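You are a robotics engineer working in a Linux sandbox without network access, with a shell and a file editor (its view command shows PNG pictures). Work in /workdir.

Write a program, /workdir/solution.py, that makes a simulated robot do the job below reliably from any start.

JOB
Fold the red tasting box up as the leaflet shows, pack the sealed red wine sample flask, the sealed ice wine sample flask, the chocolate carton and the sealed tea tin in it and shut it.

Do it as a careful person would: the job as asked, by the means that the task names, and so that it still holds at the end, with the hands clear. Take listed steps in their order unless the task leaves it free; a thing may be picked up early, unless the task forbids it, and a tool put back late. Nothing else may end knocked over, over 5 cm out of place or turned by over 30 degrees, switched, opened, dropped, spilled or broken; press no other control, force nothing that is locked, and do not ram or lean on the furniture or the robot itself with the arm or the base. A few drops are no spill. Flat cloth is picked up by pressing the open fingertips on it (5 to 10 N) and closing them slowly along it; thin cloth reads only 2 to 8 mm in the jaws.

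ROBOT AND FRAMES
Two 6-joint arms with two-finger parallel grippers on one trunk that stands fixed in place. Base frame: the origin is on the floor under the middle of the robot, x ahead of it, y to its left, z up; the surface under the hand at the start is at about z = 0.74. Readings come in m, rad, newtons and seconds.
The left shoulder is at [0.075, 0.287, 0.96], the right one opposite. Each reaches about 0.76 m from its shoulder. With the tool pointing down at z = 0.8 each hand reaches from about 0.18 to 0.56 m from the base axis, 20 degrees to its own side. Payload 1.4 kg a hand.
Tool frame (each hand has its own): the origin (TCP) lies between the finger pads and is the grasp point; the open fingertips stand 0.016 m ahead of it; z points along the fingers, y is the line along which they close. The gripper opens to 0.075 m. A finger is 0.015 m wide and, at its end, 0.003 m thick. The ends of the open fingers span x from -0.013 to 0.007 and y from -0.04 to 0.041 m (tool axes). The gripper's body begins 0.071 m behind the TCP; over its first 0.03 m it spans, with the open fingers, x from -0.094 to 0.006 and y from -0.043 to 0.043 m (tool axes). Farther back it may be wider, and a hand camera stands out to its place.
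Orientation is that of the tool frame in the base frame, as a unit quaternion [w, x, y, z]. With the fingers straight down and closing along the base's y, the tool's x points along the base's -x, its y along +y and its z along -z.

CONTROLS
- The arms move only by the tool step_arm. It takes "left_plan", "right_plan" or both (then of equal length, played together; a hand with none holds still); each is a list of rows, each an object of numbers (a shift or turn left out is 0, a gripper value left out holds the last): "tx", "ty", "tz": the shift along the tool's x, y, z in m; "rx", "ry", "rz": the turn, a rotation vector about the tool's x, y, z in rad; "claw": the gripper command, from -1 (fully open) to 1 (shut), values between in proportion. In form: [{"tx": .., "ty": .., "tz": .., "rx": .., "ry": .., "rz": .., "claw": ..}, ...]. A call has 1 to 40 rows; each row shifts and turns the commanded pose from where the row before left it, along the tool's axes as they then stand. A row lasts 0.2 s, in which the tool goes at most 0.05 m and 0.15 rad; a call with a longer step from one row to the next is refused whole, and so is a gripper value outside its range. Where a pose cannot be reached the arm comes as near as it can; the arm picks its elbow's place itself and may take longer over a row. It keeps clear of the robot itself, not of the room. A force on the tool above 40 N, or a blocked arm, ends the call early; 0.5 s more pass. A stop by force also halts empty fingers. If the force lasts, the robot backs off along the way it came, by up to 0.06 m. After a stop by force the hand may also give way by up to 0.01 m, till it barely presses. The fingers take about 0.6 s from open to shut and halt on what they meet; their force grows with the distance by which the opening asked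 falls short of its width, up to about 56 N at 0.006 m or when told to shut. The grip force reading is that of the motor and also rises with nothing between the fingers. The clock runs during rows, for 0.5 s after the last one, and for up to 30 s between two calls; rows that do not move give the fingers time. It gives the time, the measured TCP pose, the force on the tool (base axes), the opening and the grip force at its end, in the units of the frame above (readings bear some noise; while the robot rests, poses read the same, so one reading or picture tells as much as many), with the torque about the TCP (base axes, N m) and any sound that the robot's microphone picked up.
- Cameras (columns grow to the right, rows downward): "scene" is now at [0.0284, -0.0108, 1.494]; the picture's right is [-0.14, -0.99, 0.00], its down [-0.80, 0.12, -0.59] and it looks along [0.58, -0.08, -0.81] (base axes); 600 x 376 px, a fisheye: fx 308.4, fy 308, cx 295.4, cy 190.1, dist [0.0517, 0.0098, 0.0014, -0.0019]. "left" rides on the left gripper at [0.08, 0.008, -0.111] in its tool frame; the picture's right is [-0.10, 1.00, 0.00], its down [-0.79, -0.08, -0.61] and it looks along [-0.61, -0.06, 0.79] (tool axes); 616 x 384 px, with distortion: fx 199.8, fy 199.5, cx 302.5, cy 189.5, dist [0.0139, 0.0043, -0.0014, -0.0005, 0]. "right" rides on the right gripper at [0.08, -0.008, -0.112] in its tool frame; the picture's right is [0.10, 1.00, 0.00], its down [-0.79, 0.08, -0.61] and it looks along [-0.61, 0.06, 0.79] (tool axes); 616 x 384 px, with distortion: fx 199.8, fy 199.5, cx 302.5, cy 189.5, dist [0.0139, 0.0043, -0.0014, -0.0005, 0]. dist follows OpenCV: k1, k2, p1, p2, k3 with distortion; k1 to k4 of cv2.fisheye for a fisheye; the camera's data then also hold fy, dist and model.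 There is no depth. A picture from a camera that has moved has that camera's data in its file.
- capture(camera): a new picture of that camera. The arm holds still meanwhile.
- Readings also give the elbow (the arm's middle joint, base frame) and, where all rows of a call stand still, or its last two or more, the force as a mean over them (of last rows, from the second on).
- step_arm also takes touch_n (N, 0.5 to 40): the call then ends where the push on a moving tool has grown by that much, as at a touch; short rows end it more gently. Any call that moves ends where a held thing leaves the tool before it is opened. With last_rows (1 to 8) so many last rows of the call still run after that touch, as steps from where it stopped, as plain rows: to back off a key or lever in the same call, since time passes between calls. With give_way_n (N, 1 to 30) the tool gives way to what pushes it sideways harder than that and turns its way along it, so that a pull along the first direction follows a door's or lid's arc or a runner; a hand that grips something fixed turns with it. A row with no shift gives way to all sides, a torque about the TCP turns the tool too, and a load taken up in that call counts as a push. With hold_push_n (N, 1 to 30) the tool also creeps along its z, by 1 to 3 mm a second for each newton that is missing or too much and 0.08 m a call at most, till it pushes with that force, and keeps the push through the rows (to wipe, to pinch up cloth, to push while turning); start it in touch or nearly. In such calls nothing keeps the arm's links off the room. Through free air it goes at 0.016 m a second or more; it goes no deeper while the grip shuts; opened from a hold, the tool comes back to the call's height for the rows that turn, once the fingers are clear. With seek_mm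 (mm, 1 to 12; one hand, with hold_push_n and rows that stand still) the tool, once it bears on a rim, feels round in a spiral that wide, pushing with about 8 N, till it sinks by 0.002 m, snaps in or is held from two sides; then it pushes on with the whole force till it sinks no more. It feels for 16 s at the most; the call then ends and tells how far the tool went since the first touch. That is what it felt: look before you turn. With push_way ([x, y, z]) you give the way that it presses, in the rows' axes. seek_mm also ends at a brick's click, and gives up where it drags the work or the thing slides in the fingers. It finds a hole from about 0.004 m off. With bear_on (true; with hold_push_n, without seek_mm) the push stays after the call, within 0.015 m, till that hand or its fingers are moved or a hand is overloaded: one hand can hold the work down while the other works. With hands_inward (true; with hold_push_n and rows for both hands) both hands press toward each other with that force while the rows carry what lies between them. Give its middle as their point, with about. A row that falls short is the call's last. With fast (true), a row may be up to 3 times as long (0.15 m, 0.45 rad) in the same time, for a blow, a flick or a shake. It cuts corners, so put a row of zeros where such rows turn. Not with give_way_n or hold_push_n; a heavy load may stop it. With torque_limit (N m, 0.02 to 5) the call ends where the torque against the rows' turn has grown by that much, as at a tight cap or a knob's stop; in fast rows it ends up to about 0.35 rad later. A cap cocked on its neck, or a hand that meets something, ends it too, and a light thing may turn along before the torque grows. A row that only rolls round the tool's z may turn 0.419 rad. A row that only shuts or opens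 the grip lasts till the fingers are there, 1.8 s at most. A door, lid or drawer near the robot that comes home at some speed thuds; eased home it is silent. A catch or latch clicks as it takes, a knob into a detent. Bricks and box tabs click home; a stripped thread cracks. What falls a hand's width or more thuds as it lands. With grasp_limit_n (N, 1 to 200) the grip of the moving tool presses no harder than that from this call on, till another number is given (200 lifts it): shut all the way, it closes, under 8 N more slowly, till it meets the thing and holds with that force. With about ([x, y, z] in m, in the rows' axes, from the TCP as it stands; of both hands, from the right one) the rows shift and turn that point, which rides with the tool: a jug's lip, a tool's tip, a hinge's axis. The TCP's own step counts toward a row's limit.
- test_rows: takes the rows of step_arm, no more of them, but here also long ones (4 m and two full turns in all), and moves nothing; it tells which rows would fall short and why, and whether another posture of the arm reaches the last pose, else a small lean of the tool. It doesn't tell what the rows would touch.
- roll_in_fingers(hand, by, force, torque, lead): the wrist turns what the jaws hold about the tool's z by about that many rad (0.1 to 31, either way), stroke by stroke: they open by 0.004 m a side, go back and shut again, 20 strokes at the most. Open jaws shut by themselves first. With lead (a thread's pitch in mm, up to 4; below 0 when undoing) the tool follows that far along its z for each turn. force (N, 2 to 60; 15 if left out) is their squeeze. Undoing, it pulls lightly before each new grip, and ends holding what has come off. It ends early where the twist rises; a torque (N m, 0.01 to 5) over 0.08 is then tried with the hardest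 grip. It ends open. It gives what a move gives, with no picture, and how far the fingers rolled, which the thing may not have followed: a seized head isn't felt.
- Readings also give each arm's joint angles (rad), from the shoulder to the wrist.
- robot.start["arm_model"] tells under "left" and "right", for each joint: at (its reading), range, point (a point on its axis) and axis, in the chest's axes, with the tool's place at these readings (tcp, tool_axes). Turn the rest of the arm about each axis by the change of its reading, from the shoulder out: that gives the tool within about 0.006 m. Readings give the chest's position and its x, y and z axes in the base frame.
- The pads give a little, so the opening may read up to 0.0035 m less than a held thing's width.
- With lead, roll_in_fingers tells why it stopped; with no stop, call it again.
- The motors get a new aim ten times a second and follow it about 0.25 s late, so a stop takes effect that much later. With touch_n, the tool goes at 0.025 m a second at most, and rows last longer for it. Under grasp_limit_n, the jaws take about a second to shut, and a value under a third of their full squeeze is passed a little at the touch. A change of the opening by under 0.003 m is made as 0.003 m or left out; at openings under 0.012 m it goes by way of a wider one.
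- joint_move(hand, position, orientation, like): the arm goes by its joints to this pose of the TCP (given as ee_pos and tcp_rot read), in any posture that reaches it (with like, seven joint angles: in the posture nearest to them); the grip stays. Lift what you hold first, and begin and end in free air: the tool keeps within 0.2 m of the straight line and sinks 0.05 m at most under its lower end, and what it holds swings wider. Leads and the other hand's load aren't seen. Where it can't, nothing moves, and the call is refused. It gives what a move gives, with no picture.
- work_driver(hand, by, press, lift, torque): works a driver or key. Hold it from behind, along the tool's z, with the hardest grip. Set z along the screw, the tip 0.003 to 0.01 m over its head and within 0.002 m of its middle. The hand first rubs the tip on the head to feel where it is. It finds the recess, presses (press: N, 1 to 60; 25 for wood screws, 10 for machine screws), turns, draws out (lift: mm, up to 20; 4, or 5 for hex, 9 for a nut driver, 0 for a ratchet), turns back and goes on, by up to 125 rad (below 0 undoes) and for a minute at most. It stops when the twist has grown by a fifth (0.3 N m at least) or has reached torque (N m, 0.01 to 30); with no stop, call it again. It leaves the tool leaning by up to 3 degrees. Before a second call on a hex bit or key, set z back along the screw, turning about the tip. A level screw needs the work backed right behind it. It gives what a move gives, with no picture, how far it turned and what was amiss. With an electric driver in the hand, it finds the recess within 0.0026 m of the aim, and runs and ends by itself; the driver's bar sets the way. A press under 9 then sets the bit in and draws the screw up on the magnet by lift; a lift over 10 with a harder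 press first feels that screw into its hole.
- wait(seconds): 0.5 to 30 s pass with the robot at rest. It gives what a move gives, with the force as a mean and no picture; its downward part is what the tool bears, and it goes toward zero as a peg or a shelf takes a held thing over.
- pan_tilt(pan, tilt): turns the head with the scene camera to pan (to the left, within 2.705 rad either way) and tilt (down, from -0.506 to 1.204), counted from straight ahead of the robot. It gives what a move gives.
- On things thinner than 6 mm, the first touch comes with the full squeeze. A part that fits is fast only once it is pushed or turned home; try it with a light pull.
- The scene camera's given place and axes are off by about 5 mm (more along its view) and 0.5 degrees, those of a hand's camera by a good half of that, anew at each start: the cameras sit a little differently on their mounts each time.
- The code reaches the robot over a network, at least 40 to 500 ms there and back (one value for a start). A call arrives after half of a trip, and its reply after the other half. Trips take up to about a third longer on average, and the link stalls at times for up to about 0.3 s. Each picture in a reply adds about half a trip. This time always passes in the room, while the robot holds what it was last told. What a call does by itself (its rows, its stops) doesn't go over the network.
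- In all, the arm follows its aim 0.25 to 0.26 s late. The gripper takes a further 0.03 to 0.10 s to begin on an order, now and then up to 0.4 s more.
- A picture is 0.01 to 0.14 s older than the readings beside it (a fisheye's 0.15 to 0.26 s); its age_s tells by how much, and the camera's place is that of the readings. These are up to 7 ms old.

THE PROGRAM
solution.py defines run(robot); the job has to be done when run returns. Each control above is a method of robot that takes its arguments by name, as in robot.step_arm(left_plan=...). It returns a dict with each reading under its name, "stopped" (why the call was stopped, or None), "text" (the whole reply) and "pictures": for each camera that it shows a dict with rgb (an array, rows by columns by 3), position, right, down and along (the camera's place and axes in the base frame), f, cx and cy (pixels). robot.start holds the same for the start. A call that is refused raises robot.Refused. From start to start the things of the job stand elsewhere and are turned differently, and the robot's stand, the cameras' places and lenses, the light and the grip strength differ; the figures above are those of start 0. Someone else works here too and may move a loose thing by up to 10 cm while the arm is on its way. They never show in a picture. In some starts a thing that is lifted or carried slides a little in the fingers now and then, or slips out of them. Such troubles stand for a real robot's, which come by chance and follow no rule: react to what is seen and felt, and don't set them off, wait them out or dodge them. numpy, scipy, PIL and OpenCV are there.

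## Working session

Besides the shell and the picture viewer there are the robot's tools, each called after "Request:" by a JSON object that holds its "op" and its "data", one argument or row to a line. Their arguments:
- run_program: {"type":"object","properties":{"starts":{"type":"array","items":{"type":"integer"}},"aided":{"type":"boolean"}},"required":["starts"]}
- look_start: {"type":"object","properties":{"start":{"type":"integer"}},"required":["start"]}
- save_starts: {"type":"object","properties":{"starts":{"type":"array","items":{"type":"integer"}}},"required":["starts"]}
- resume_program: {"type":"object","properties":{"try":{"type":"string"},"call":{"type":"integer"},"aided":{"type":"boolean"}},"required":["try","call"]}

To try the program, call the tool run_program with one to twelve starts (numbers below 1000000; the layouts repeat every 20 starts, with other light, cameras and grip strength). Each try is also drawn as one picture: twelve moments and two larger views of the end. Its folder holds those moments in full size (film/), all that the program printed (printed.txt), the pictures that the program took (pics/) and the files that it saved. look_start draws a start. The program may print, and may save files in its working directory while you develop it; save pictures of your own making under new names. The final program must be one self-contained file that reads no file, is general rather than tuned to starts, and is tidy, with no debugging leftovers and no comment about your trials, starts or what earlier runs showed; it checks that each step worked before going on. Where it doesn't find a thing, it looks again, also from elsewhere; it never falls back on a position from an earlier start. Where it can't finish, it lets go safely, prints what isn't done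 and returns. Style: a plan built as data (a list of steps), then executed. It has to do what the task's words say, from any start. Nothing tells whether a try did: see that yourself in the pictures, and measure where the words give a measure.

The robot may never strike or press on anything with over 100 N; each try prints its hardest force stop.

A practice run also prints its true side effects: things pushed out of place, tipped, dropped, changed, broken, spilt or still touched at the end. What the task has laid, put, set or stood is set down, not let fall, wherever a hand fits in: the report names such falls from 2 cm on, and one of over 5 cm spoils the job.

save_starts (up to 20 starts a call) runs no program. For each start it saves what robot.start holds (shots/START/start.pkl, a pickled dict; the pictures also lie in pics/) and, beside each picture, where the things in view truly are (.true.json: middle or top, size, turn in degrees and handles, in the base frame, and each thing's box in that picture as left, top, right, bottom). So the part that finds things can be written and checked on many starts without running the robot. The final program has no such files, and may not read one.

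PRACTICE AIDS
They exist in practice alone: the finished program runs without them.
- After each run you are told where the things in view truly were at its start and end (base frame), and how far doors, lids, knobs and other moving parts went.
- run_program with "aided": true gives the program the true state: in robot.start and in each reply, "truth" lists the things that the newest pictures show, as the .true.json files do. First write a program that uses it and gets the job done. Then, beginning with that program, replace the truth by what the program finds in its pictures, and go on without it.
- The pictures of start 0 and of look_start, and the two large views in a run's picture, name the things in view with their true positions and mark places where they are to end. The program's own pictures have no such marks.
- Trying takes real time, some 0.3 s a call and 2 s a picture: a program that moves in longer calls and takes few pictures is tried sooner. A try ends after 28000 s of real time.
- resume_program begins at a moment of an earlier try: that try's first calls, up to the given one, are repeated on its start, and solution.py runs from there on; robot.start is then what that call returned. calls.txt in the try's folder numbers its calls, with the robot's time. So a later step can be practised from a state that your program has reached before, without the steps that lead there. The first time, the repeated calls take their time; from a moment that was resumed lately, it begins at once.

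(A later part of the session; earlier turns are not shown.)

View /workdir/runs/052_start93/film.png

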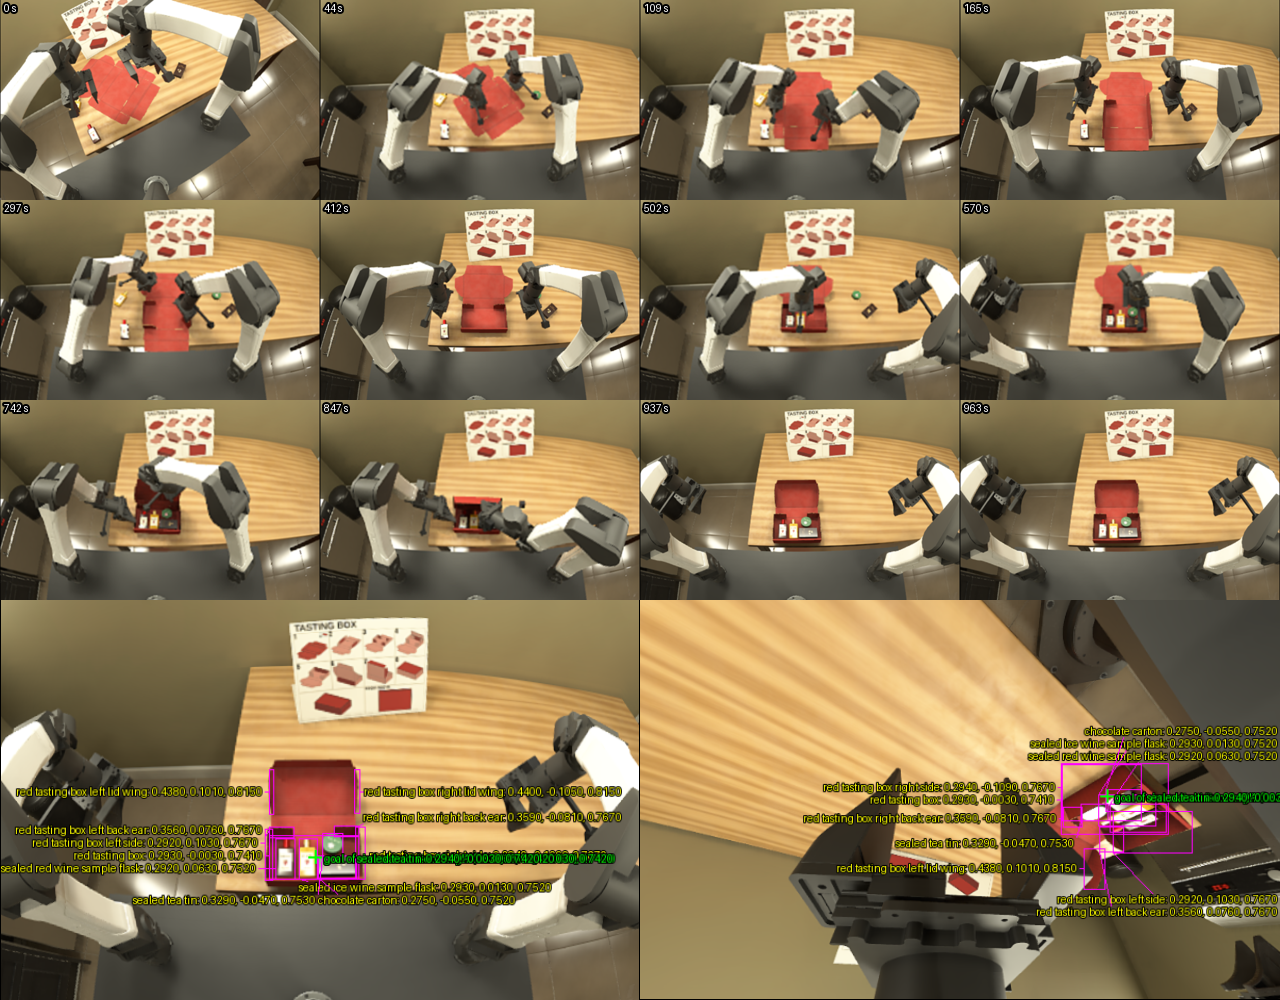

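```bash
cd /workdir; cat src/h_lid.py src/f_steps.py
```

```text
# ---------------------------------------------------------------- the lid

# How a flap of the lid is folded: where the left hand would pinch it, which ways the fingers may point along it, at
# which angles the back wall and the lid may be meanwhile, how far it is bent, for how many seconds, and the angles
# of the lid and the flap while the back wall is raised afterward.
Flap = namedtuple('Flap', 'spot ways lids angle seconds raised')
WING = Flap((196, 126, 0), (108, 116, 124, 132, 140), [(45, 42), (50, 47)], 152, 20, (32, 92))
TUCK = Flap((262, 15, 0), (131, 140), [(45, 15), (45, 10)], 110, 8, (22, 48))
# The angles of the back wall and of the open lid when they are left to themselves.
LID_AT_REST = (42, 22)
# The way of the fingertip that pushes the tuck in and lowers it: u, z, the hand's lean, the grip's width, the push.
TUCKING = [(-63, 106, -1, 50, 0), (-57, 96, -10, 47, 0.6), (-50, 87, -15, 47, 1.2), (-44, 81, -16, 47, 1.7),
           (-47, 59, -17, 50, 1.3), (-53, 52, -14, 54, 0.9)]


def lid_angles(rig):
    return rig.belief.angles['back wall'], rig.belief.angles['lid']


def fold_lid_flap(rig, hand, name, flap):
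    """Pinch a wing or the tuck, and turn it in as far as the wrist goes, with the lid where that is farthest.
    Then raise the back wall by it, so that this comes up readily when the lid is drawn over."""
    s, other, start = SIGN[hand], OTHER[hand], rig.belief.angles[name]
    above, astride = (46, 35, 35), (46, 0, 35)

    def grip(way, back, lid, angle, width=0, away=0, sink=0):
        places = placed({'back wall': back, 'lid': lid, name: angle})
        R, shift = places[name]
        return rig.pose(R @ mirrored(hand, flap.spot) + shift - sink * sin(angle - start) * places['lid'][0][:, 2],
                        R @ pinching(-s * way, -s), width, away * UP)

    def reaches(*stage):
        return rig.posture(hand, grip(*stage))[2] > 0

    def span(choice):
        way, bent = choice
        least = next((a for a in start + np.arange(0, 41, 5)
                      if all(reaches(way, *lid_angles(rig), a, *how) for how in (above, astride, ()))), None)
        most = next((a for a in range(flap.angle, 80, -2) if reaches(way, *bent, a)), 0)
        return vec(0, 0) if least is None else vec(most, least)

    way, bent = max(((way, bent) for way in flap.ways for bent in flap.lids), key=lambda choice: span(choice) @ [4, -1])
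    most, least = span((way, bent))
    if not most:
        raise OutOfReach(f'the {hand} hand cannot reach the {name}')
    rig.say(name, way, bent, most, round(least))  # dev
    press = [rig.pose((-25, -96 * s, z), mirrored(other, down(0, 0, -60)), 0, force=-force * UP)
             for z, force in ((64, 0), (51, 0), (51, 8))]
    rig.travel({hand: grip(way, *lid_angles(rig), least, *above), other: press[0]}, 110)
    rig.go({other: press[1:]}, step=8)
    rig.check(hand)
    rig.settle(hand, within=2.5, tries=1)
    first, upright, sprung = vec(*lid_angles(rig), least), vec(*bent, max(80, least + 15)), 0.62 * most
    rig.go({hand: [grip(way, *first, *astride)]}, step=15)
    rig.pinch({hand: grip(way, *first)})
    stages = [*np.linspace(first, upright, 6), *np.linspace(upright, (*bent, most), 8)[1:]]
    rig.go({hand: [grip(way, *stage) for stage in stages]}, step=15)
    rig.wait(flap.seconds)
    rig.go({hand: [grip(way, *bent, a) for a in np.linspace(most, sprung, 8)]}, step=15)
    highest = 87 if rig.belief.angles[other + ' wing'] > 45 else 60
    raised = (next((a for a in range(highest, 45, -3) if reaches(way, a, *flap.raised)), 45), *flap.raised)
    rig.go({hand: [grip(way, *stage) for stage in np.linspace((*bent, sprung), raised, 6)]}, step=15)
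    rig.wait(6)
    rig.go({hand: [grip(way, *stage) for stage in np.linspace(raised, (*LID_AT_REST, sprung), 6)]}, step=15)
    rig.go({hand: [grip(way, *LID_AT_REST, sprung, 24, away) for away in (0, 0, 0, 45)]}, step=15)
    for crease, angle in zip(('back wall', 'lid', name), (*LID_AT_REST, 0.6 * most)):
        rig.belief.expect(crease, angle, 6)


def spread_sides(rig):
    """Push both sides out as far as the ears let them go, to make room for the wings."""
    def at(hand, v, z, push=0):
        return rig.pose(mirrored(hand, (-20, v, z)), mirrored(hand, down(20, 0, 3)), 0, force=push * SIGN[hand] * V)

    rig.travel({h: at(h, 91, 64) for h in HANDS})
    rig.check('left')
    stages = [(91, 40), (103, 40), (103, 40, 3), (103, 40, 3), (103, 40, 3), (103, 40), (91, 40), (91, 80)]
    rig.go({h: [at(h, *stage) for stage in stages] for h in HANDS}, step=10)


def ray(angle):
    return vec(cos(angle), 0, sin(angle))


class Fork:
    """A hand astride the lid's front crease, with the far finger for the lid and the near one for the tuck."""

    def __init__(self, rig, hand):
        self.rig, self.hand = rig, hand

    def near(self, u, z, lean, width, force=(0, 0, 0), finger=-1):
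        """The near fingertip at a place, with the hand leaning away from the robot (below 0: toward it)."""
        R = mirrored(self.hand, down(-90, -28))
        return self.rig.pose((u, 10 * SIGN[self.hand], z), turn(V, lean) @ R, width,
                             finger * np.sign(R[0, 1]) * width / 2 * V, force)

    def far(self, u, z, lean, width=OPEN, force=(0, 0, 0)):
        return self.near(u, z, lean, width, force, 1)

    def on_lid(self, back, lid, lean, width=OPEN, off=(0, 0, 0)):
        u, _, z = vec(66, 0, 1) + 52 * ray(back) + 121.2 * ray(back + lid) - 27 * ray(max(back + lid, 90 - lean)) + off
        return self.far(u, z, lean, width)


def shut_lid(rig, hand):
    """Draw the lid over. While the other hand backs the box, come down on the tuck, push it in and lower it behind
    the front wall. Then press the lid down, and leave straight upward, in case it springs open."""
    s, other, fork = SIGN[hand], OTHER[hand], Fork(rig, hand)

    def backing(u, z, force=0):
        R = turn(V, 16 - z / 7) @ mirrored(other, down(-97, -38))
        return rig.pose((u, (18 - 0.7 * z) * s, z), R, 0, force=-force * UP)

    lookout = rig.pose((-10, -200 * s, 130), mirrored(other, down(-75, -35)), OPEN)
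    rig.travel({hand: fork.on_lid(*lid_angles(rig), -10, off=(18, 0, 72)), other: lookout}, 130)
    rig.check(hand)
    back, lid = lid_angles(rig)
    rig.go({hand: [fork.on_lid(back, lid, -10, off=18 * U)]}, step=20)
    rig.settle(hand, within=2.5, tries=1)
    stages = [(back, lid, -10), (max(back, 70), max(lid, 30), -5), (90, max(lid, 40), -5), (90, max(lid, 50), 3)]
    try:
        rig.descend(hand, [fork.on_lid(*stage) for stage in stages], 8)
        rig.belief.expect('back wall', 89, 3)
        rig.belief.expect('lid', stages[-1][1] - 2, 5)
        rig.check(other, 4)
        rig.look(hand)
        rig.tell('drawn')  # dev
        if rig.belief.angles['back wall'] < 84 or sum(lid_angles(rig)) < 132:
            raise Failed('the lid does not come over freely')
        rig.go({other: [backing(130, 100), backing(110, 30), backing(84, 10)]}, step=20)
        rig.settle(*HANDS, within=2.5, tries=1)
        rig.go({other: [backing(62, 9), backing(62, 9), backing(62, 2), backing(62, 2, 8)]}, step=5)
        rig.descend(hand, [fork.on_lid(90, 58, 15, width) for width in (OPEN, 50, 50, 50)], 8)
        rig.descend(hand, [fork.near(u, z, lean, width, push * U) for u, z, lean, width, push in TUCKING], 5)
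        rig.descend(hand, [fork.far(-9, 59, 0), fork.far(-11, 54, 1), fork.far(-11, 54, 1, force=-UP)], 4)
        rig.wait(12)
    finally:
        for crease, angle in zip(('back wall', 'lid'), LID_AT_REST):
            rig.belief.expect(crease, angle + 6, 7)
        if rig.at(other)[2] < 50:
            rig.go({other: [backing(75, 8), backing(110, 30), backing(130, 100), lookout]}, step=20)
        rig.go({hand: [rig.lifted(hand, rig.aim[hand], 205)]}, step=15)
    for crease in ('back wall', 'lid', 'tuck'):
        rig.belief.expect(crease, 90, 4)


# ---------------------------------------------------------------- getting ready

# Poses of the left hand (ahead of the box, to its side, height, yaw, pitch, roll) from which it looks at the blank.
LOOKOUTS = [(20, 170, 130, -45, -15, 0), (-30, 130, 70, 20, -25, 0), (90, 130, 60, -10, -5, -25),
            (30, 170, 60, -10, -15, 15), (20, 110, 60, -60, -35, 0), (-40, 140, 60, -90, -5, 20),
            (20, 140, 60, -100, -10, -12), (40, 140, 70, -135, -10, 15), (0, 150, 90, -60, -15, 0)]


def park(rig, *hands, height=130):
    rig.travel({h: rest(h) for h in hands or HANDS}, height)


def calibrate(rig):
    """Find the blank, and learn from its outline where the hands truly are."""
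    park(rig)
    rig.call('pan_tilt', pan=0, tilt=1.05)
    rig.wait(0.5)
    belief, shot = rig.belief, rig.shoot('scene')
    belief.assume(belief.PLACE, (400, 0, 0), 10)
    belief.search(shot, 240, range(-180, 180, 3))
    if not belief.update(shot, 8):
        raise Failed('the flat box is not to be seen')
    origin = np.clip(belief.box[0], (350, -70, TABLE), (400, 70, TABLE))
    fits = dict.fromkeys(HANDS, 0)
    for *place, yaw, pitch, roll in LOOKOUTS:
        try:
            rig.go({h: [Aim(origin + mirrored(h, place), mirrored(h, down(yaw, pitch, roll)), 0, NO_PUSH)] * 3
                    for h in HANDS}, swing=0.13)
        except OutOfReach:
            continue
        for h in HANDS:
            fits[h] += bool(rig.look(h, 28))
    if min(fits.values()) < 5:
        raise Failed("the hands' cameras do not make out the flat box")
    belief.table, belief.leaflet = survey_table(belief, shot)


def is_inside(rig, spot):
    return beyond('floor', rig.belief.in_box([spot]))[0] < 0


def sight(rig, name, shot, near, span, yaws=ALL_YAWS):
    """Look for a sample in a shot. If it is there, note the x and y of its body and the way its cap points.
    The evidence for that way adds up for as long as a flask is found where it was thought to be."""
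    item, last = ITEMS[name], rig.spots.pop(name, None)
    spot = find_item(rig.belief, shot, item, near, span, 0, yaws)
    rig.say('sight', name[:4], shot.camera, *(() if spot is None else (rig.belief.in_box(spot)[:2].round(), spot[2], round(cap_evidence(rig.belief, shot, item, spot), 2) if item.flask else '')))  # dev
    if spot is None:
        return False
    if item.flask:
        ahead = cap_evidence(rig.belief, shot, item, spot)
        if last is not None and norm((spot - last)[:2]) < 20:
            ahead += rig.evidence[name] * cos(spot[2] - last[2])
        spot[2] += 180 * (ahead < 0)
        rig.evidence[name] = abs(ahead)
    rig.spots[name] = spot
    return True


def middle(item, spot):
    """The middle of a sample, cap included, on the table."""
    return vec(*spot[:2], TABLE) + turn(UP, spot[2]) @ U * item.flask * CAP / 2


def footprint(item, spot):
    """Points round a sample, cap included, on the table."""
    half = vec(item.length + item.flask * CAP, item.width, 0) / 2 - item.corner * (U + V)
    rays = np.array([turn(UP, angle) @ U for angle in range(10, 360, 20)])
    return middle(item, spot) + (np.sign(rays) * half + item.corner * rays) @ turn(UP, spot[2]).T


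def recognise(rig, shots, creases):
    """Fit the box to some shots, the head camera's first: with these creases as they are thought to be, and as the red
    in the pictures suggests. The fit that covers the red best is kept. Where none holds, search the table."""
    belief, fits = rig.belief, []

    def revise():
        return any([belief.revise(shots, POSTURES[crease]) for crease in creases])

    def fit():
        holds = 2 * sum(bool(rig.learn(shot, 10)) for shot in shots) > len(shots)
        if holds:
            fits.append((sum(belief.cover(shot, [{}])[0] for shot in shots), belief.x.copy(), belief.P.copy()))
        return holds

    belief.loosen(4)
    for crease in {c for name in creases for c in lineage(name)}:
        belief.expect(crease, belief.angles[crease], 7 if crease in creases else 4)
    rig.measured(creases)  # dev
    x, P = belief.x.copy(), belief.P.copy()
    fit()
    for searches in range(3):
        belief.x, belief.P = x.copy(), P.copy()
        for k in range(searches):
            rig.say('FAILED fit: searching')  # dev
            if k:
                revise()
            belief.search(shots[0], 140, range(-90, 91, 3))
        if (revise() or searches) and fit() and revise():
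            fit()
        if fits:
            _, belief.x, belief.P = max(fits, key=lambda entry: entry[0])
            rig.cheat()  # dev
            rig.tell(','.join(creases))  # dev
            return
    belief.x, belief.P = x, P
    raise Failed('the box does not look as it should')


def survey(rig, creases=()):
    """Take the hands out of the way and find the box again with the head camera. Gives the shot."""
    park(rig)
    shot = rig.shoot('scene')
    recognise(rig, [shot], creases)
    return shot


def measure(rig, creases):
    """Look at the box with all cameras, for the angles of some creases."""
    origin = np.clip(rig.belief.box[0], (330, -100, TABLE), (420, 100, TABLE))
    rig.travel({h: Aim(origin + mirrored(h, (-30, 185, 100)), mirrored(h, down(-10)), 0, NO_PUSH) for h in HANDS}, 100)
    recognise(rig, [rig.shoot(camera) for camera in ('scene', *HANDS)], creases)


def locate(rig, name, shot):
    """Find a sample in a shot of the head camera, or else with its hand's camera from a few places over the table."""
    hand, origin = ITEMS[name].hand, rig.belief.box[0]
    if sight(rig, name, shot, (430, origin[1] + 200 * SIGN[hand]), 330):
        return
    for x, y in ((320, 0), (300, 240), (480, 240), (480, 0), (380, 400)):
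        above = vec(x, origin[1] + y * SIGN[hand], TABLE)
        rig.travel({hand: rig.lifted(hand, Aim(above, down(), OPEN, NO_PUSH), 150)})
        if sight(rig, name, rig.shoot(hand), above - 40 * U, 150):
            return
    raise Failed(f'the {name} is nowhere to be seen')


def locate_all(rig):
    """Find the samples that are not yet in the box."""
    shot = survey(rig)
    for name in ITEMS:
        if name not in rig.spots or not is_inside(rig, rig.spots[name]):
            locate(rig, name, shot)


# ---------------------------------------------------------------- making room

# Where the box is best folded (x, y, yaw), and what it and the fingers then take up of the table, in the box frame.
BENCH, MIDDLE = vec(375, 0, 0), vec(340, 0, 0)
ELBOW_ROOM = bounds(np.array([(u, s * v) for u, v in ((-190, 165), (-20, 185), (50, 185), (220, 158), (292, 105))
                              for s in (1, -1)]))


def relative(place, points):
    """Points of the base frame in the frame of a box at this place."""
    return (points - vec(*place[:2], TABLE)) @ turn(UP, place[2])


def sweep_gaps(course, points):
    """The gaps between some points and the flat blank, all along a course."""
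    places = np.vstack([np.linspace(a, b, 6) for a, b in zip(course, course[1:])])
    return np.array([min(beyond(name, relative(place, points)).min() for name in PANELS) for place in places])


def leaflet_gap(rig, place):
    """The gap between the leaflet and the flat blank at a place."""
    return away_from(rig.belief.leaflet, RIM[::3] @ turn(UP, place[2]).T + place).min()


def choose_bench(rig):
    """Choose where to fold the box and by what course to slide it there, clear of the leaflet and the flasks."""
    flasks = np.vstack([footprint(item, rig.spots[name]) for name, item in ITEMS.items() if item.flask])

    def cost(place):
        crowding = max(0, 12 - leaflet_gap(rig, place)) + max(0, -away_from(ELBOW_ROOM, relative(place, flasks)).min())
        return norm((place - BENCH) / [10, 70, 7]) ** 2 + crowding

    start = rig.belief.place
    bench = min(BENCH + np.mgrid[-40:21:5, -140:41:5, -9:10:3].reshape(3, -1).T, key=cost)

    def course(detour):
        return [start, (start + bench) / 2 + detour, bench]

    def ease(detour):
        return (np.minimum(sweep_gaps(course(detour), flasks), 6).sum()
                + 5 * min(leaflet_gap(rig, course(detour)[1]), 10) - norm(detour) / 10)

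    rig.course = course(max(np.mgrid[-30:31:15, -60:1:15, 0:1].reshape(3, -1).T, key=ease))
    rig.say('course', *np.round(rig.course), 'cost', round(cost(bench), 1), 'gaps', sweep_gaps(rig.course, flasks).round()[[0, 2, 5, 8, 11]], round(leaflet_gap(rig, bench)))  # dev


def room_beside(rig, points):
    """How far points lie from where the blank will slide and be folded."""
    return min(sweep_gaps(rig.course, points).min() - 10, away_from(ELBOW_ROOM, relative(rig.course[-1], points)).min())


def is_at(rig, place):
    return (np.abs(rig.belief.place - place) < [9, 7, 3]).all()
```

```bash
cd /workdir; awk '$2>690 {printf "%s:%s:%s  ", $1,$2,substr($4,1,4)} END{print ""}' runs/052_start93/calls.txt; ls runs/052_start93/pics | tail -60 | tr '\n' ' '; cat dev/pics.py; cat dev/lib.py
```

```text
346:692.9:wait  347:694.8:step  348:696.9:step  349:700.9:step  350:701.0:capt  351:701.2:capt  352:701.5:capt  353:709.1:step  354:711.0:step  355:711.2:capt  356:712.5:step  357:713.8:step  358:715.1:step  359:720.9:step  360:741.5:wait  361:745.2:step  362:747.2:step  363:753.8:wait  364:756.7:step  365:758.8:step  366:762.9:step  367:763.1:capt  368:763.3:capt  369:763.6:capt  370:776.2:step  371:778.2:step  372:778.4:capt  373:779.8:step  374:781.7:step  375:783.1:step  376:784.0:join  377:784.8:join  378:789.7:step  379:791.0:step  380:791.9:step  381:792.9:join  382:793.8:join  383:796.0:step  384:796.1:capt  385:802.1:step  386:802.3:capt  387:802.5:capt  388:802.8:capt  389:816.0:step  390:817.9:step  391:818.1:capt  392:819.6:step  393:820.9:step  394:822.3:step  395:826.6:step  396:835.3:wait  397:837.6:step  398:840.5:step  399:847.2:wait  400:850.1:step  401:852.2:step  402:858.1:step  403:858.2:capt  404:858.5:capt  405:858.8:capt  406:868.5:step  407:868.6:capt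  408:873.2:step  409:878.8:step  410:878.9:capt  411:880.9:step  412:888.0:step  413:889.9:step  414:891.2:step  415:892.1:step  416:893.0:join  417:893.9:join  418:898.0:step  419:898.2:capt  420:906.3:step  421:907.2:step  422:908.1:join  423:909.0:join  424:911.1:step  425:911.3:capt  426:919.3:step  427:920.2:step  428:921.1:join  429:921.9:join  430:924.1:step  431:924.3:capt  432:932.2:step  433:933.1:step  434:934.0:join  435:934.9:join  436:937.0:step  437:937.2:capt  438:945.1:step  439:946.0:step  440:946.9:join  441:947.8:join  442:949.9:step  443:950.1:capt  444:958.0:step  445:958.8:step  446:959.7:join  447:960.6:join  448:962.7:step  
350_right.json 350_right.png 357_right.json 357_right.png 360_left.json 360_left.png 374_scene.json 374_scene.png 375_left.json 375_left.png 376_right.json 376_right.png 379_left.json 379_left.png 392_scene.json 392_scene.png 393_left.json 393_left.png 394_right.json 394_right.png 397_right.json 397_right.png 410_scene.json 410_scene.png 411_left.json 411_left.png 412_right.json 412_right.png 415_right.json 415_right.png 427_scene.json 427_scene.png 429_scene.json 429_scene.png 430_left.json 430_left.png 431_right.json 431_right.png 434_right.json 434_right.png 447_scene.json 447_scene.png 448_left.json 448_left.png 449_right.json 449_right.png 451_left.json 451_left.png 454_left.json 454_left.png 463_scene.json 463_scene.png 469_scene.json 469_scene.png 475_scene.json 475_scene.png 481_scene.json 481_scene.png 487_scene.json 487_scene.png # pics.py RUN cols scale sel  (sel: python slice or list of call numbers)
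exec(open('/workdir/dev/lib.py').read())
d=sorted(glob.glob(f'/workdir/runs/{sys.argv[1]}*/'))[-1]; L=pickle.load(open(d+'log.pkl','rb')); sel=sys.argv[4]
L=eval(f'L[{sel}]') if ':' in sel else [l for l in L if l['call'] in eval(f'[{sel}]')]
b=Belief(arms(start(11))); ims=[]
for l in L:
    b.x=l.get('x1',l['x']); sh=Shot(*l['shot']); t=f"#{l['call']} {sh.camera} {total(l['counts']) if l.get('counts') else ''}"
    if len(sys.argv)>5: b.x=b.x.copy(); b.x[61]+=5000
    ims.append(draw(b,sh,float(sys.argv[3]),t))
sheet(ims,int(sys.argv[2]))
import glob,pickle,sys,json,time,copy
for _f in sorted(glob.glob('/workdir/src/*.py')): exec(compile(open(_f).read(),_f,'exec'))
np.set_printoptions(suppress=True,linewidth=200,precision=2)
def start(n): return pickle.load(open(f'/workdir/shots/{n}/start.pkl','rb'))
def truth(n):
    T={}
    for f in glob.glob(f'/workdir/shots/{n}/pics/*.true.json'):
        j=json.load(open(f))
        for t in (j if isinstance(j,list) else j.get('things',j)): T[t['name']]=t
    return T
def arms(st): return {h:Arm(st['arm_model'][h],np.array(st['chest position'])) for h in HANDS}
def mkshot(cam,pic,read): return Shot(cam,pic,{h:np.array(read[h+'_joint angles'])[JOINTS] for h in HANDS},{h:1000*read[h+'_gripper_width'] for h in HANDS})
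def total(r): return tuple(np.sum(list(r.values()),0).tolist())
def draw(b,shot,z=2,text=''):
    im=cv2.resize(np.ascontiguousarray(shot.picture['rgb'][...,::-1]),None,fx=z,fy=z,interpolation=cv2.INTER_CUBIC); v=b.view(shot)[0]; pl=placed(b.angles)
    T,S=(np.array(c)[RIM_PANEL] for c in zip(*pl.values())); P=np.einsum('nij,nj->ni',T,RIM)+S
    ok=(first_hit(pl,v.eye,P)>1-2/np.linalg.norm(P-v.eye,axis=1))&v.shows(P,b.in_box(shot.balls(b)))
    for p in v.project(P[ok]): cv2.circle(im,tuple(int(round(a*16)) for a in (p+.5)*z-.5),10,(0,255,0),-1,cv2.LINE_AA,4)
    if shot.camera!='scene': im=np.ascontiguousarray(im[::-1,::-1])
    cv2.putText(im,text,(4,16),0,0.5,(255,255,0),1); return im
def sheet(ims,cols,scale=1,name='/workdir/view/a.jpg'):
    H=max(i.shape[0] for i in ims); W=max(i.shape[1] for i in ims); ims=[np.pad(i,((0,H-i.shape[0]),(0,W-i.shape[1]),(0,0))) for i in ims]
    ims+=[ims[0]*0]*(-len(ims)%cols); S=np.vstack([np.hstack(ims[i:i+cols]) for i in range(0,len(ims),cols)])
    cv2.imwrite(name,cv2.resize(S,None,fx=scale,fy=scale,interpolation=cv2.INTER_AREA),[1,90])
NAMES={'red wine flask':'sealed red wine sample flask','ice wine flask':'sealed ice wine sample flask','chocolate carton':'chocolate carton','tea tin':'sealed tea tin'}
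def ortho(b,sh,c,yaw,z,half=(70,45),res=0.5):
    v=b.view(sh)[0]; g=np.mgrid[half[0]:-half[0]:-res,half[1]:-half[1]:-res,0:1].transpose(1,2,3,0)[:,:,0]
    P=g@turn(UP,yaw).T+vec(c[0],c[1],TABLE+z); return np.ascontiguousarray(sample(sh.rgb,v.project(b.in_box(P)))[...,::-1].astype(np.uint8))
def itemdata():
    for d in sorted(glob.glob('/workdir/runs/023_*')):
        n=int(d[-3:]); L=pickle.load(open(d+'/log.pkl','rb')); k=max(i for i,l in enumerate(L) if 'x1' in l)
        b=Belief(arms(start(n%20))); b.x=L[k]['x1'].copy(); b.x[54:60]=0; b.P=L[k+1]['P']
        hov={nm:Shot(*L[k+1+i]['shot']) for nm,i in zip(NAMES,(0,6,1,7)) if k+1+i<len(L)}
        b.table,b.leaflet=survey_table(b,Shot(*L[0]['shot']))
        yield n,b,Shot(*L[0]['shot']),hov,truth(n%20),L[k+1:]
def load(run,call):
    d=pickle.loads(pickle.load(open(glob.glob(f'/workdir/runs/{run}*/states.pkl')[0],'rb'))[call]); A={}
    for h in HANDS: A[h]=Arm.__new__(Arm); A[h].__dict__.update(d['arms'][h])
    b=Belief(A); b.__dict__.update(d['belief']); d.update(arms=A,belief=b,aim={h:Aim(*a) for h,a in d['aim'].items()})
    g=Rig.__new__(Rig); g.__dict__.update(d); g.say=print; return g
def logs(run): return pickle.load(open(glob.glob(f'/workdir/runs/{run}*/log.pkl')[0],'rb'))
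def states(d):
    return pickle.load(open(f'/workdir/runs/{d}/states.pkl','rb'))
def rigof(blob):
    d=pickle.loads(blob); A={}
    for h in HANDS: A[h]=Arm.__new__(Arm); A[h].__dict__.update(d['arms'][h])
    b=Belief(A); b.__dict__.update(d['belief']); d.update(arms=A,belief=b,aim={h:Aim(*a) for h,a in d['aim'].items()})
    g=Rig.__new__(Rig); g.__dict__.update(d); g.say=print; return g
def runs(n): return [d.split('/')[-1] for d in sorted(glob.glob(f'/workdir/runs/{n}_*'))]
```

```bash
cd /workdir; cat src/d_see.py
```

```text
# ---------------------------------------------------------------- seeing the box

class View:
    """A picture with its camera's place and axes in the box frame."""

    def __init__(self, picture, eye, axes, box):
        self.picture, self.eye, self.axes, self.box = picture, eye, axes, box

    def project(self, points):
        lens, k = self.picture, self.picture['dist']
        x, y, z = np.moveaxis((points - self.eye) @ self.axes, -1, 0)
        if lens['model'] == 'fisheye':
            r = np.hypot(x, y) + 1e-9
            angle = np.arctan2(r, z)
            scale = angle * np.polyval([k[3], k[2], k[1], k[0], 1], angle ** 2) / r
            x, y = x * scale, y * scale
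        else:
            z = np.maximum(z, 0.3 * np.hypot(x, y) + 1e-6)
            a, b = x / z, y / z
            r2 = a * a + b * b
            scale = np.polyval([k[4], k[1], k[0], 1], r2)
            x = a * scale + 2 * k[2] * a * b + k[3] * (r2 + 2 * a * a)
            y = b * scale + k[2] * (r2 + 2 * b * b) + 2 * k[3] * a * b
        return np.stack([lens['f'] * x + lens['cx'], lens['fy'] * y + lens['cy']], -1)

    def shows(self, points, balls):
        """Which points are in the picture, and neither behind the robot's shelf nor behind these balls."""
        height, width = self.picture['rgb'].shape[:2]
        pixels = self.project(points)
        shown = (pixels > 4).all(-1) & (pixels < [width - 5, height - 5]).all(-1)
        rays = points - self.eye
        reach = np.linalg.norm(rays, axis=-1)
        origin, axes = self.box
        to_shelf = vec(SHELF_X + 10, 0, SHELF_Z) - origin - axes @ self.eye
        if to_shelf[0] > 0:
            shown &= rays @ (np.cross(to_shelf, V) @ axes) > 0
        for middle, radius in zip(balls[:, :3] - self.eye, 1.15 * balls[:, 3] + 2):
            along = rays @ middle / reach
            shown &= (middle @ middle - along ** 2 > radius ** 2) | (along < 0) | (middle @ middle < 45 ** 2)
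        return shown


def sample(image, pixels):
    flat = np.clip(pixels, -10, 2000).astype(np.float32)
    return cv2.remap(image, flat[..., 0], flat[..., 1], cv2.INTER_LINEAR, borderMode=cv2.BORDER_REPLICATE)


def redness(rgb):
    """Grows with the share of red card in a pixel; wood, cut edges and the robot give next to none."""
    return np.maximum(rgb[..., 0] - 1.3 * rgb[..., 1], 0)


def is_card(rgb):
    red, green, blue = np.moveaxis(rgb, -1, 0)
    return (green < 0.56 * red) & (green - blue < 0.3 * (red - blue)) & (red > 35)


def find_edges(rgb, pixels, normals, against_card, radius):
    """Look along the normals for the end of the red card, or for its cut edge where more card lies behind it.
    Gives where one was found and how far out."""
    steps = np.arange(-radius - 2.5, radius + 2.6, 0.5)
    colours = sample(rgb, pixels[:, None] + steps[:, None] * normals[:, None])
    red, card = redness(colours), is_card(colours)
    inner, outer = card[:, :-10], card[:, 10:]
    fall = red[:, 4:-6] - red[:, 6:-4]
    dip = np.minimum(red[:, 1:-9], red[:, 9:-1]) - red[:, 5:-5]
    strength = np.maximum(np.where(against_card[:, None], dip, fall), 0)
    score = strength * (inner & (outer == against_card[:, None])) / (red[:, :-10] + 20)
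    rows, best = np.arange(len(pixels)), score.argmax(1)
    near = np.clip(best[:, None] + np.arange(-3, 4), 0, score.shape[1] - 1)
    weights = strength[rows[:, None], near] + 1e-6
    return score[rows, best] > 0.12, (steps[5:-5][near] * weights).sum(1) / weights.sum(1)


class Belief:
    """A Kalman filter over the errors of arms and cameras, the box's place and the angles of its creases."""

    ERRORS = {'left': slice(0, 24), 'right': slice(24, 48), 'scene': slice(48, 54)}
    JITTER, PLACE, ANGLES = slice(54, 60), slice(60, 63), slice(63, None)

    def __init__(self, arms):
        self.arms = arms
        spread = np.r_[ARM_SPREAD, ARM_SPREAD, [6] * 3, [0.01] * 3, np.ones(9), [0.3] * len(CREASES)]
        self.x, self.P = np.zeros(len(spread)), np.diag(spread ** 2)

    def assume(self, part, value, spread):
        """Start anew on a part of the state."""
        index = np.atleast_1d(np.arange(len(self.x))[part])
        self.x[index] = value
        self.P[index, :] = self.P[:, index] = 0
        self.P[index, index] = np.square(spread)

    def expect(self, crease, angle, spread=5):
        self.assume(self.ANGLES.start + CREASES.index(crease), angle, spread)

    def loosen(self, shift):
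        """The box may have slid by about this much."""
        self.assume(self.PLACE, self.place, [shift, shift, shift / 2])

    @property
    def angles(self):
        return dict(zip(CREASES, self.x[self.ANGLES]))

    @property
    def place(self):
        """The box's x, y and yaw."""
        return self.x[self.PLACE].copy()

    @property
    def box(self):
        """Origin and axes of the box frame."""
        x, y, yaw = self.place
        return vec(x, y, TABLE), turn(UP, yaw)

    def error(self, hand, q):
        """The pose as read, and the shift and turn from there to the true one."""
        tip, R, effects = self.arms[hand].error_effects(q)
        twist = effects[:, :18] @ self.x[self.ERRORS[hand]][:18]
        return tip, R, twist[:3], matrix(twist[3:])

    def tool(self, hand, q):
        """The true tip and tool axes."""
        tip, R, shift, twist = self.error(hand, q)
        return tip + shift, twist @ R

    def balls(self, hand, q, width):
        arm, zeroed, (tip, R) = self.arms[hand], q + self.x[self.ERRORS[hand]][:6], self.tool(hand, q)
        (near_tip, near_R, *_), balls = arm.pose(zeroed), arm.balls(zeroed, width)
        balls[:, :3] = (balls[:, :3] - near_tip) @ near_R @ R.T + tip
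        return balls

    def joints(self, hand, tip, R, q):
        """The joint readings near q at which the tool truly has this pose, and by how much they miss it."""
        for _ in range(2):
            shift, twist = self.error(hand, q)[2:]
            q, miss = self.arms[hand].solve(tip - shift, twist.T @ R, q)
        return q, miss

    def in_box(self, points):
        """Points or balls of the base frame, in the box frame."""
        origin, axes = self.box
        points = np.array(points, float)
        points[..., :3] = (points[..., :3] - origin) @ axes
        return points

    def view(self, shot):
        """The shot as a View, and how its camera shifts and turns in the box frame with the state."""
        picture, camera = shot.picture, shot.camera
        eye = 1000 * np.array(picture['position'])
        pivot, _, effects = self.arms[camera].error_effects(shot.q[camera]) if camera in HANDS else (eye, 0, np.eye(6))
        H = np.zeros((6, len(self.x)))
        H[:, self.ERRORS[camera]], H[:, self.JITTER] = effects, np.eye(6)
        twist = H @ self.x
        lever = matrix(twist[3:]) @ (eye - pivot)
        origin, axes = self.box
        eye = pivot + twist[:3] + lever - origin
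        H[:3] += np.cross(H[3:].T, lever).T
        H[:, self.PLACE] = -np.c_[np.eye(6)[:, :2], np.radians(np.r_[np.cross(UP, eye), UP])]
        camera_axes = np.array([picture[k] for k in ('right', 'down', 'along')]).T
        view = View(picture, eye @ axes, axes.T @ matrix(twist[3:]) @ camera_axes, self.box)
        return view, np.vstack([axes.T @ H[:3], axes.T @ H[3:]])

    def match(self, shot, radius):
        """Compare the rims that should show with the picture. Gives their panels, which were found, how many
        pixels off, and how they move in the picture with the state."""
        view, H = self.view(shot)
        places = placed(self.angles)
        turns, shifts = (np.array(column)[RIM_PANEL] for column in zip(*places.values()))
        points, out = np.einsum('nij,nj->ni', turns, RIM) + shifts, np.einsum('nij,nj->ni', turns, RIM_OUT)
        face, reach = turns[:, :, 2], np.linalg.norm(points - view.eye, axis=1)
        rays = (points - view.eye) / reach[:, None]
        facing = (rays * face).sum(1)
        across = np.cross(np.cross(face, out), rays) * np.sign(facing)[:, None]
        across /= np.linalg.norm(across, axis=1)[:, None] + 1e-9
        pixel = (reach / view.picture['f'])[:, None]
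        behind = [np.isfinite(first_hit(places, view.eye, points + across * (1 + n * pixel))) for n in (2, 5)]
        edge_shows = RIM_CUT & (-(rays * out).sum(1) * CARD > 0.4 * pixel[:, 0])
        use = (first_hit(places, view.eye, points) > 1 - 2 / reach) & (np.abs(facing) * 45 > 4 * pixel[:, 0])
        use &= (behind[0] == behind[1]) & (~behind[0] | (edge_shows & (points[:, 2] > 8)))
        use[use] = view.shows(points[use], self.in_box(shot.balls(self)))
        if not use.any():
            return RIM_PANEL[use], use[use], np.zeros(0), np.zeros((0, len(self.x)))
        points = (points - face * (np.sign(facing) * ~behind[0] * CARD / 2)[:, None])[use]
        pixels = view.project(points)
        slopes = np.stack([view.project(points + 0.1 * axis) - pixels for axis in np.eye(3)], -1) / 0.1
        normals = np.einsum('nij,nj->ni', slopes, np.cross(face, out)[use]) @ [[0, 1], [-1, 0]]
        normals *= (np.sign(np.einsum('ni,nij,nj->n', normals, slopes, across[use]))
                    / np.linalg.norm(normals, axis=1))[:, None]
        found, off = find_edges(shot.rgb, pixels, normals, behind[0][use], radius)
        gain = np.einsum('ni,nij->nj', normals, slopes)
        J = -np.c_[gain, np.cross(points - view.eye, gain)] @ H
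        for k, name in enumerate(CREASES):
            R, shift = places[name]
            swing = np.cross(R @ np.cross(PANELS[name].out, UP), points - R @ PANELS[name].hinge - shift)
            J[:, self.ANGLES.start + k] = np.radians((gain * swing).sum(1)) * MOVED_BY[RIM_PANEL[use], k]
        return RIM_PANEL[use], found, off, J

    def fit(self, shot, radius, guess):
        """Correct the state by a shot. Gives, for each panel, how many rim points should show and how many do."""
        self.assume(self.JITTER, 0, [0.5] * 3 + [0.003 if shot.camera in HANDS else 0.0005] * 3)
        before, prior, self.x = self.x, np.linalg.inv(self.P), guess
        while True:
            panels, found, off, J = self.match(shot, round(radius))
            step = np.zeros(len(before))
            for scale in (radius / 2, radius / 4, radius / 6, radius / 6):
                weighted = J.T * (found / (1 + ((off - J @ step) / scale) ** 2))
                information = prior + weighted @ J
                step = np.linalg.solve(information, weighted @ off + prior @ (before - self.x))
            self.x = self.x + step
            if radius <= 3:
                break
            radius *= 0.65
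        P = np.linalg.inv(information)
        self.P = (P + P.T) / 2
        agree = found & (np.abs(off - J @ step) < 1.3)
        return {name: (int((panels == k).sum()), int(agree[panels == k].sum())) for k, name in enumerate(PANELS)}

    def update(self, shot, radius, tries=8):
        """Fit a shot, from several first guesses if need be. A poor fit changes nothing and gives None."""
        x, P, best = self.x, self.P, (0, None)
        for guess in [x, *np.random.default_rng(0).multivariate_normal(x, P, tries - 1)]:
            self.x, self.P = x.copy(), P.copy()
            counts = self.fit(shot, radius, guess)
            expected, seen = np.sum(list(counts.values()), 0)
            if seen / (expected + 10) > best[0]:
                best = (seen / (expected + 10), counts, self.x, self.P)
            if best[0] > 0.85:
                break
        counts, self.x, self.P = best[1:] if best[0] > 0.55 else (None, x, P)
        return counts

    def cover(self, shot, postures):
        """For each posture (angles of some creases), how much more red than else the box would cover in a shot."""
        view = self.view(shot)[0]
        points = SPACE[view.shows(SPACE, self.in_box(shot.balls(self)))]
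        red = np.where(is_card(sample(shot.rgb, view.project(points)[None]))[0], 1, -1)
        return np.array([red @ np.isfinite(first_hit(placed({**self.angles, **posture}), view.eye, points))
                         for posture in postures])

    def revise(self, shots, postures):
        """Take on the posture that covers the red best, if it is far from the present one. Tells whether it was."""
        angles = self.angles
        change = np.array([max(abs(angles[crease] - a) for crease, a in posture.items()) for posture in postures])
        best = np.argmax(sum(self.cover(shot, postures) for shot in shots) - 0.1 * change)
        if change[best] > 12:
            for crease, angle in postures[best].items():
                self.expect(crease, angle, 7)
        return change[best] > 12

    def search(self, shot, span, turns):
        """Move the box to where it covers the most red and the least else, within span and over these turns.
        A raised lid may be less open than thought; then it is the box's front that goes to the edge of the red."""
        view, cell = self.view(shot)[0], 4
        penalty, pull = (-1, 0) if self.angles['back wall'] < 20 else (0, 4)
        half = 420 // cell
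        ticks = cell * np.arange(-half - span // cell, half + span // cell + 1)
        ground = np.stack(np.meshgrid(ticks, ticks, [0.0], indexing='ij'), -1)[:, :, 0]
        red = np.where(is_card(sample(shot.rgb, view.project(ground))), 1, penalty)
        red = cv2.blur((red * view.shows(ground, self.in_box(shot.balls(self)))).astype(np.float32), (3, 3))
        axes, shifts = (np.array(column)[FACE_PANEL] for column in zip(*placed(self.angles).values()))
        best = (-np.inf,)
        for yaw in turns:
            rays = (np.einsum('nij,nj->ni', axes, FACE) + shifts) @ turn(UP, yaw).T - view.eye
            cells = np.round((view.eye - rays * view.eye[2] / rays[:, 2:])[:, :2] / cell).astype(int) + half
            shape = np.zeros((2 * half + 1,) * 2, np.float32)
            shape[tuple(np.clip(cells, 0, 2 * half).T)] = 1
            shape = cv2.erode(cv2.dilate(shape, np.ones((7, 7))), np.ones((5, 5)))
            covered = cv2.matchTemplate(red, shape, cv2.TM_CCORR)
            _, score, _, (column, row) = cv2.minMaxLoc(covered + pull * np.arange(len(covered))[:, None])
            best = max(best, (score, row - span // cell, column - span // cell, yaw))
        self.x[self.PLACE] += self.box[1] @ vec(best[1] * cell, best[2] * cell, best[3])
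        self.loosen(10)


class Shot:
    """A picture with the joint readings and grip widths of its moment."""

    def __init__(self, camera, picture, q, widths):
        self.camera, self.picture, self.q, self.widths = camera, picture, q, widths
        self.rgb = picture['rgb'].astype(np.float32)

    def balls(self, belief):
        return np.vstack([belief.balls(hand, self.q[hand], self.widths[hand]) for hand in HANDS])
```

```bash
cd /workdir; cat > dev/raw.py <<'EOF'
# raw.py RUN cols scale names...
import sys,cv2,glob,numpy as np
d=f'/workdir/runs/{sys.argv[1]}/'; cols=int(sys.argv[2]); sc=float(sys.argv[3]); ims=[]
for n in sys.argv[4:]:
    f=(glob.glob(d+f'pics/{n}_*.png')+glob.glob(d+f'film/{n}*'))[0]; im=cv2.imread(f)
    if 'scene' not in f and 'pics' in f: im=np.ascontiguousarray(im[::-1,::-1])
    im=cv2.resize(im,None,fx=sc,fy=sc,interpolation=cv2.INTER_CUBIC); cv2.putText(im,f.split('/')[-1],(4,16),0,0.5,(255,255,0),1); ims.append(im)
H=max(i.shape[0] for i in ims); W=max(i.shape[1] for i in ims); ims=[np.pad(i,((0,H-i.shape[0]),(0,W-i.shape[1]),(0,0))) for i in ims]
ims+=[ims[0]*0]*(-len(ims)%cols); cv2.imwrite('/workdir/view/a.jpg',np.vstack([np.hstack(ims[i:i+cols]) for i in range(0,len(ims),cols)]),[1,90])
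EOF
python3 dev/raw.py 052_start93 3 0.9 447 448 449 451 454 463; ls runs/052_start93/film
```

```text
00_0s.png
01_44s.png
02_109s.png
03_165s.png
04_297s.png
05_412s.png
06_502s.png
07_570s.png
08_742s.png
09_847s.png
10_937s.png
11_963s.png
```

View /workdir/view/a.jpg

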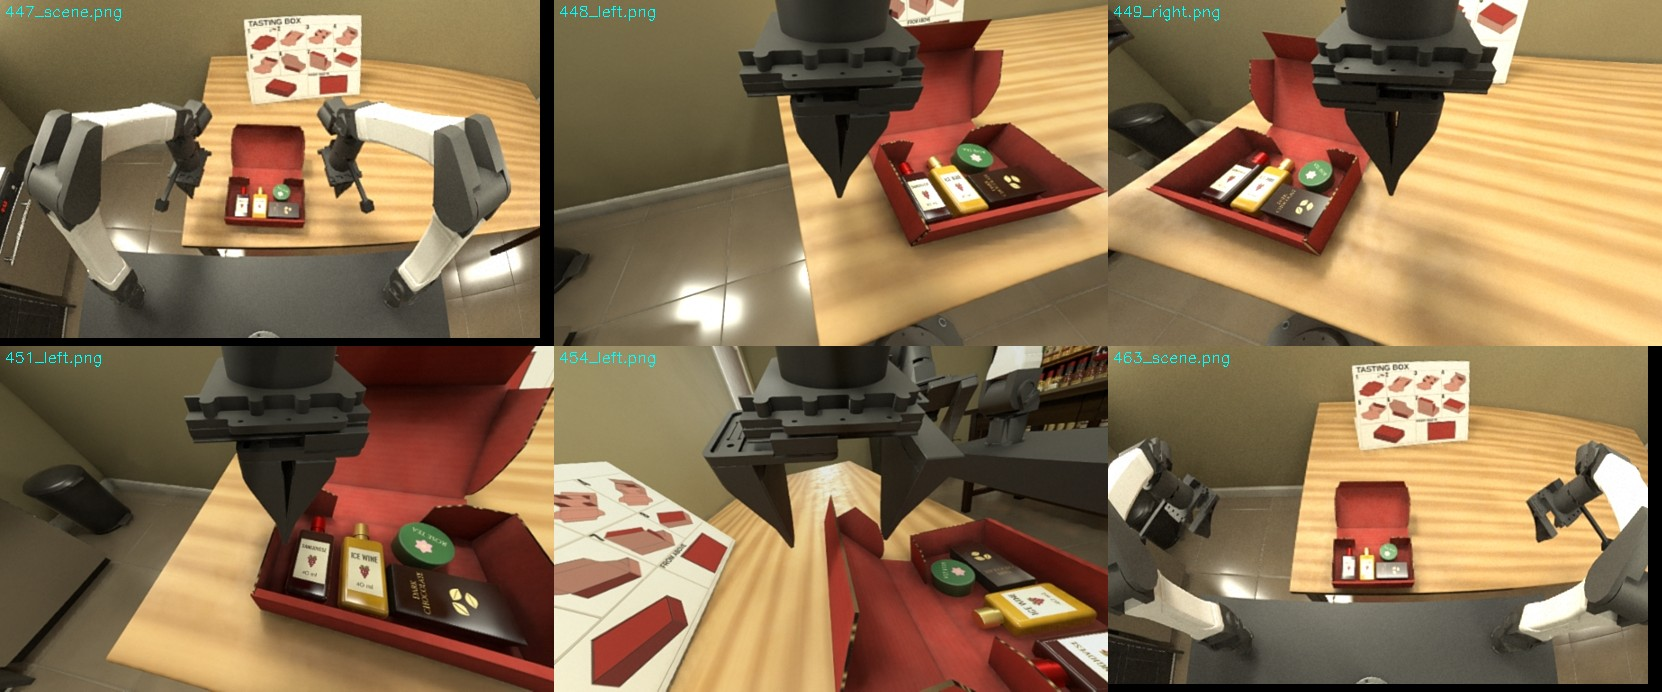

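```bash
cd /workdir; ls runs/052_start80/pics | grep png | tail -28 | tr '\n' ' '; ls runs/052_start80/film
```

```text
271_right.png 272_left.png 277_left.png 290_right.png 299_scene.png 300_left.png 301_right.png 303_left.png 304_right.png 314_scene.png 315_left.png 316_right.png 318_left.png 319_right.png 329_scene.png 330_left.png 331_right.png 333_left.png 334_right.png 342_scene.png 343_left.png 344_right.png 346_left.png 347_right.png 356_scene.png 357_left.png 358_right.png 364_scene.png 00_0s.png
01_35s.png
02_84s.png
03_110s.png
04_169s.png
05_232s.png
06_339s.png
07_438s.png
08_474s.png
09_555s.png
10_621s.png
11_676s.png
```

```bash
cd /workdir; python3 dev/raw.py 052_start80 3 0.9 299 303 304 314 315 316 09_ 342 343 356 357 364
```

```text
(no output)
```

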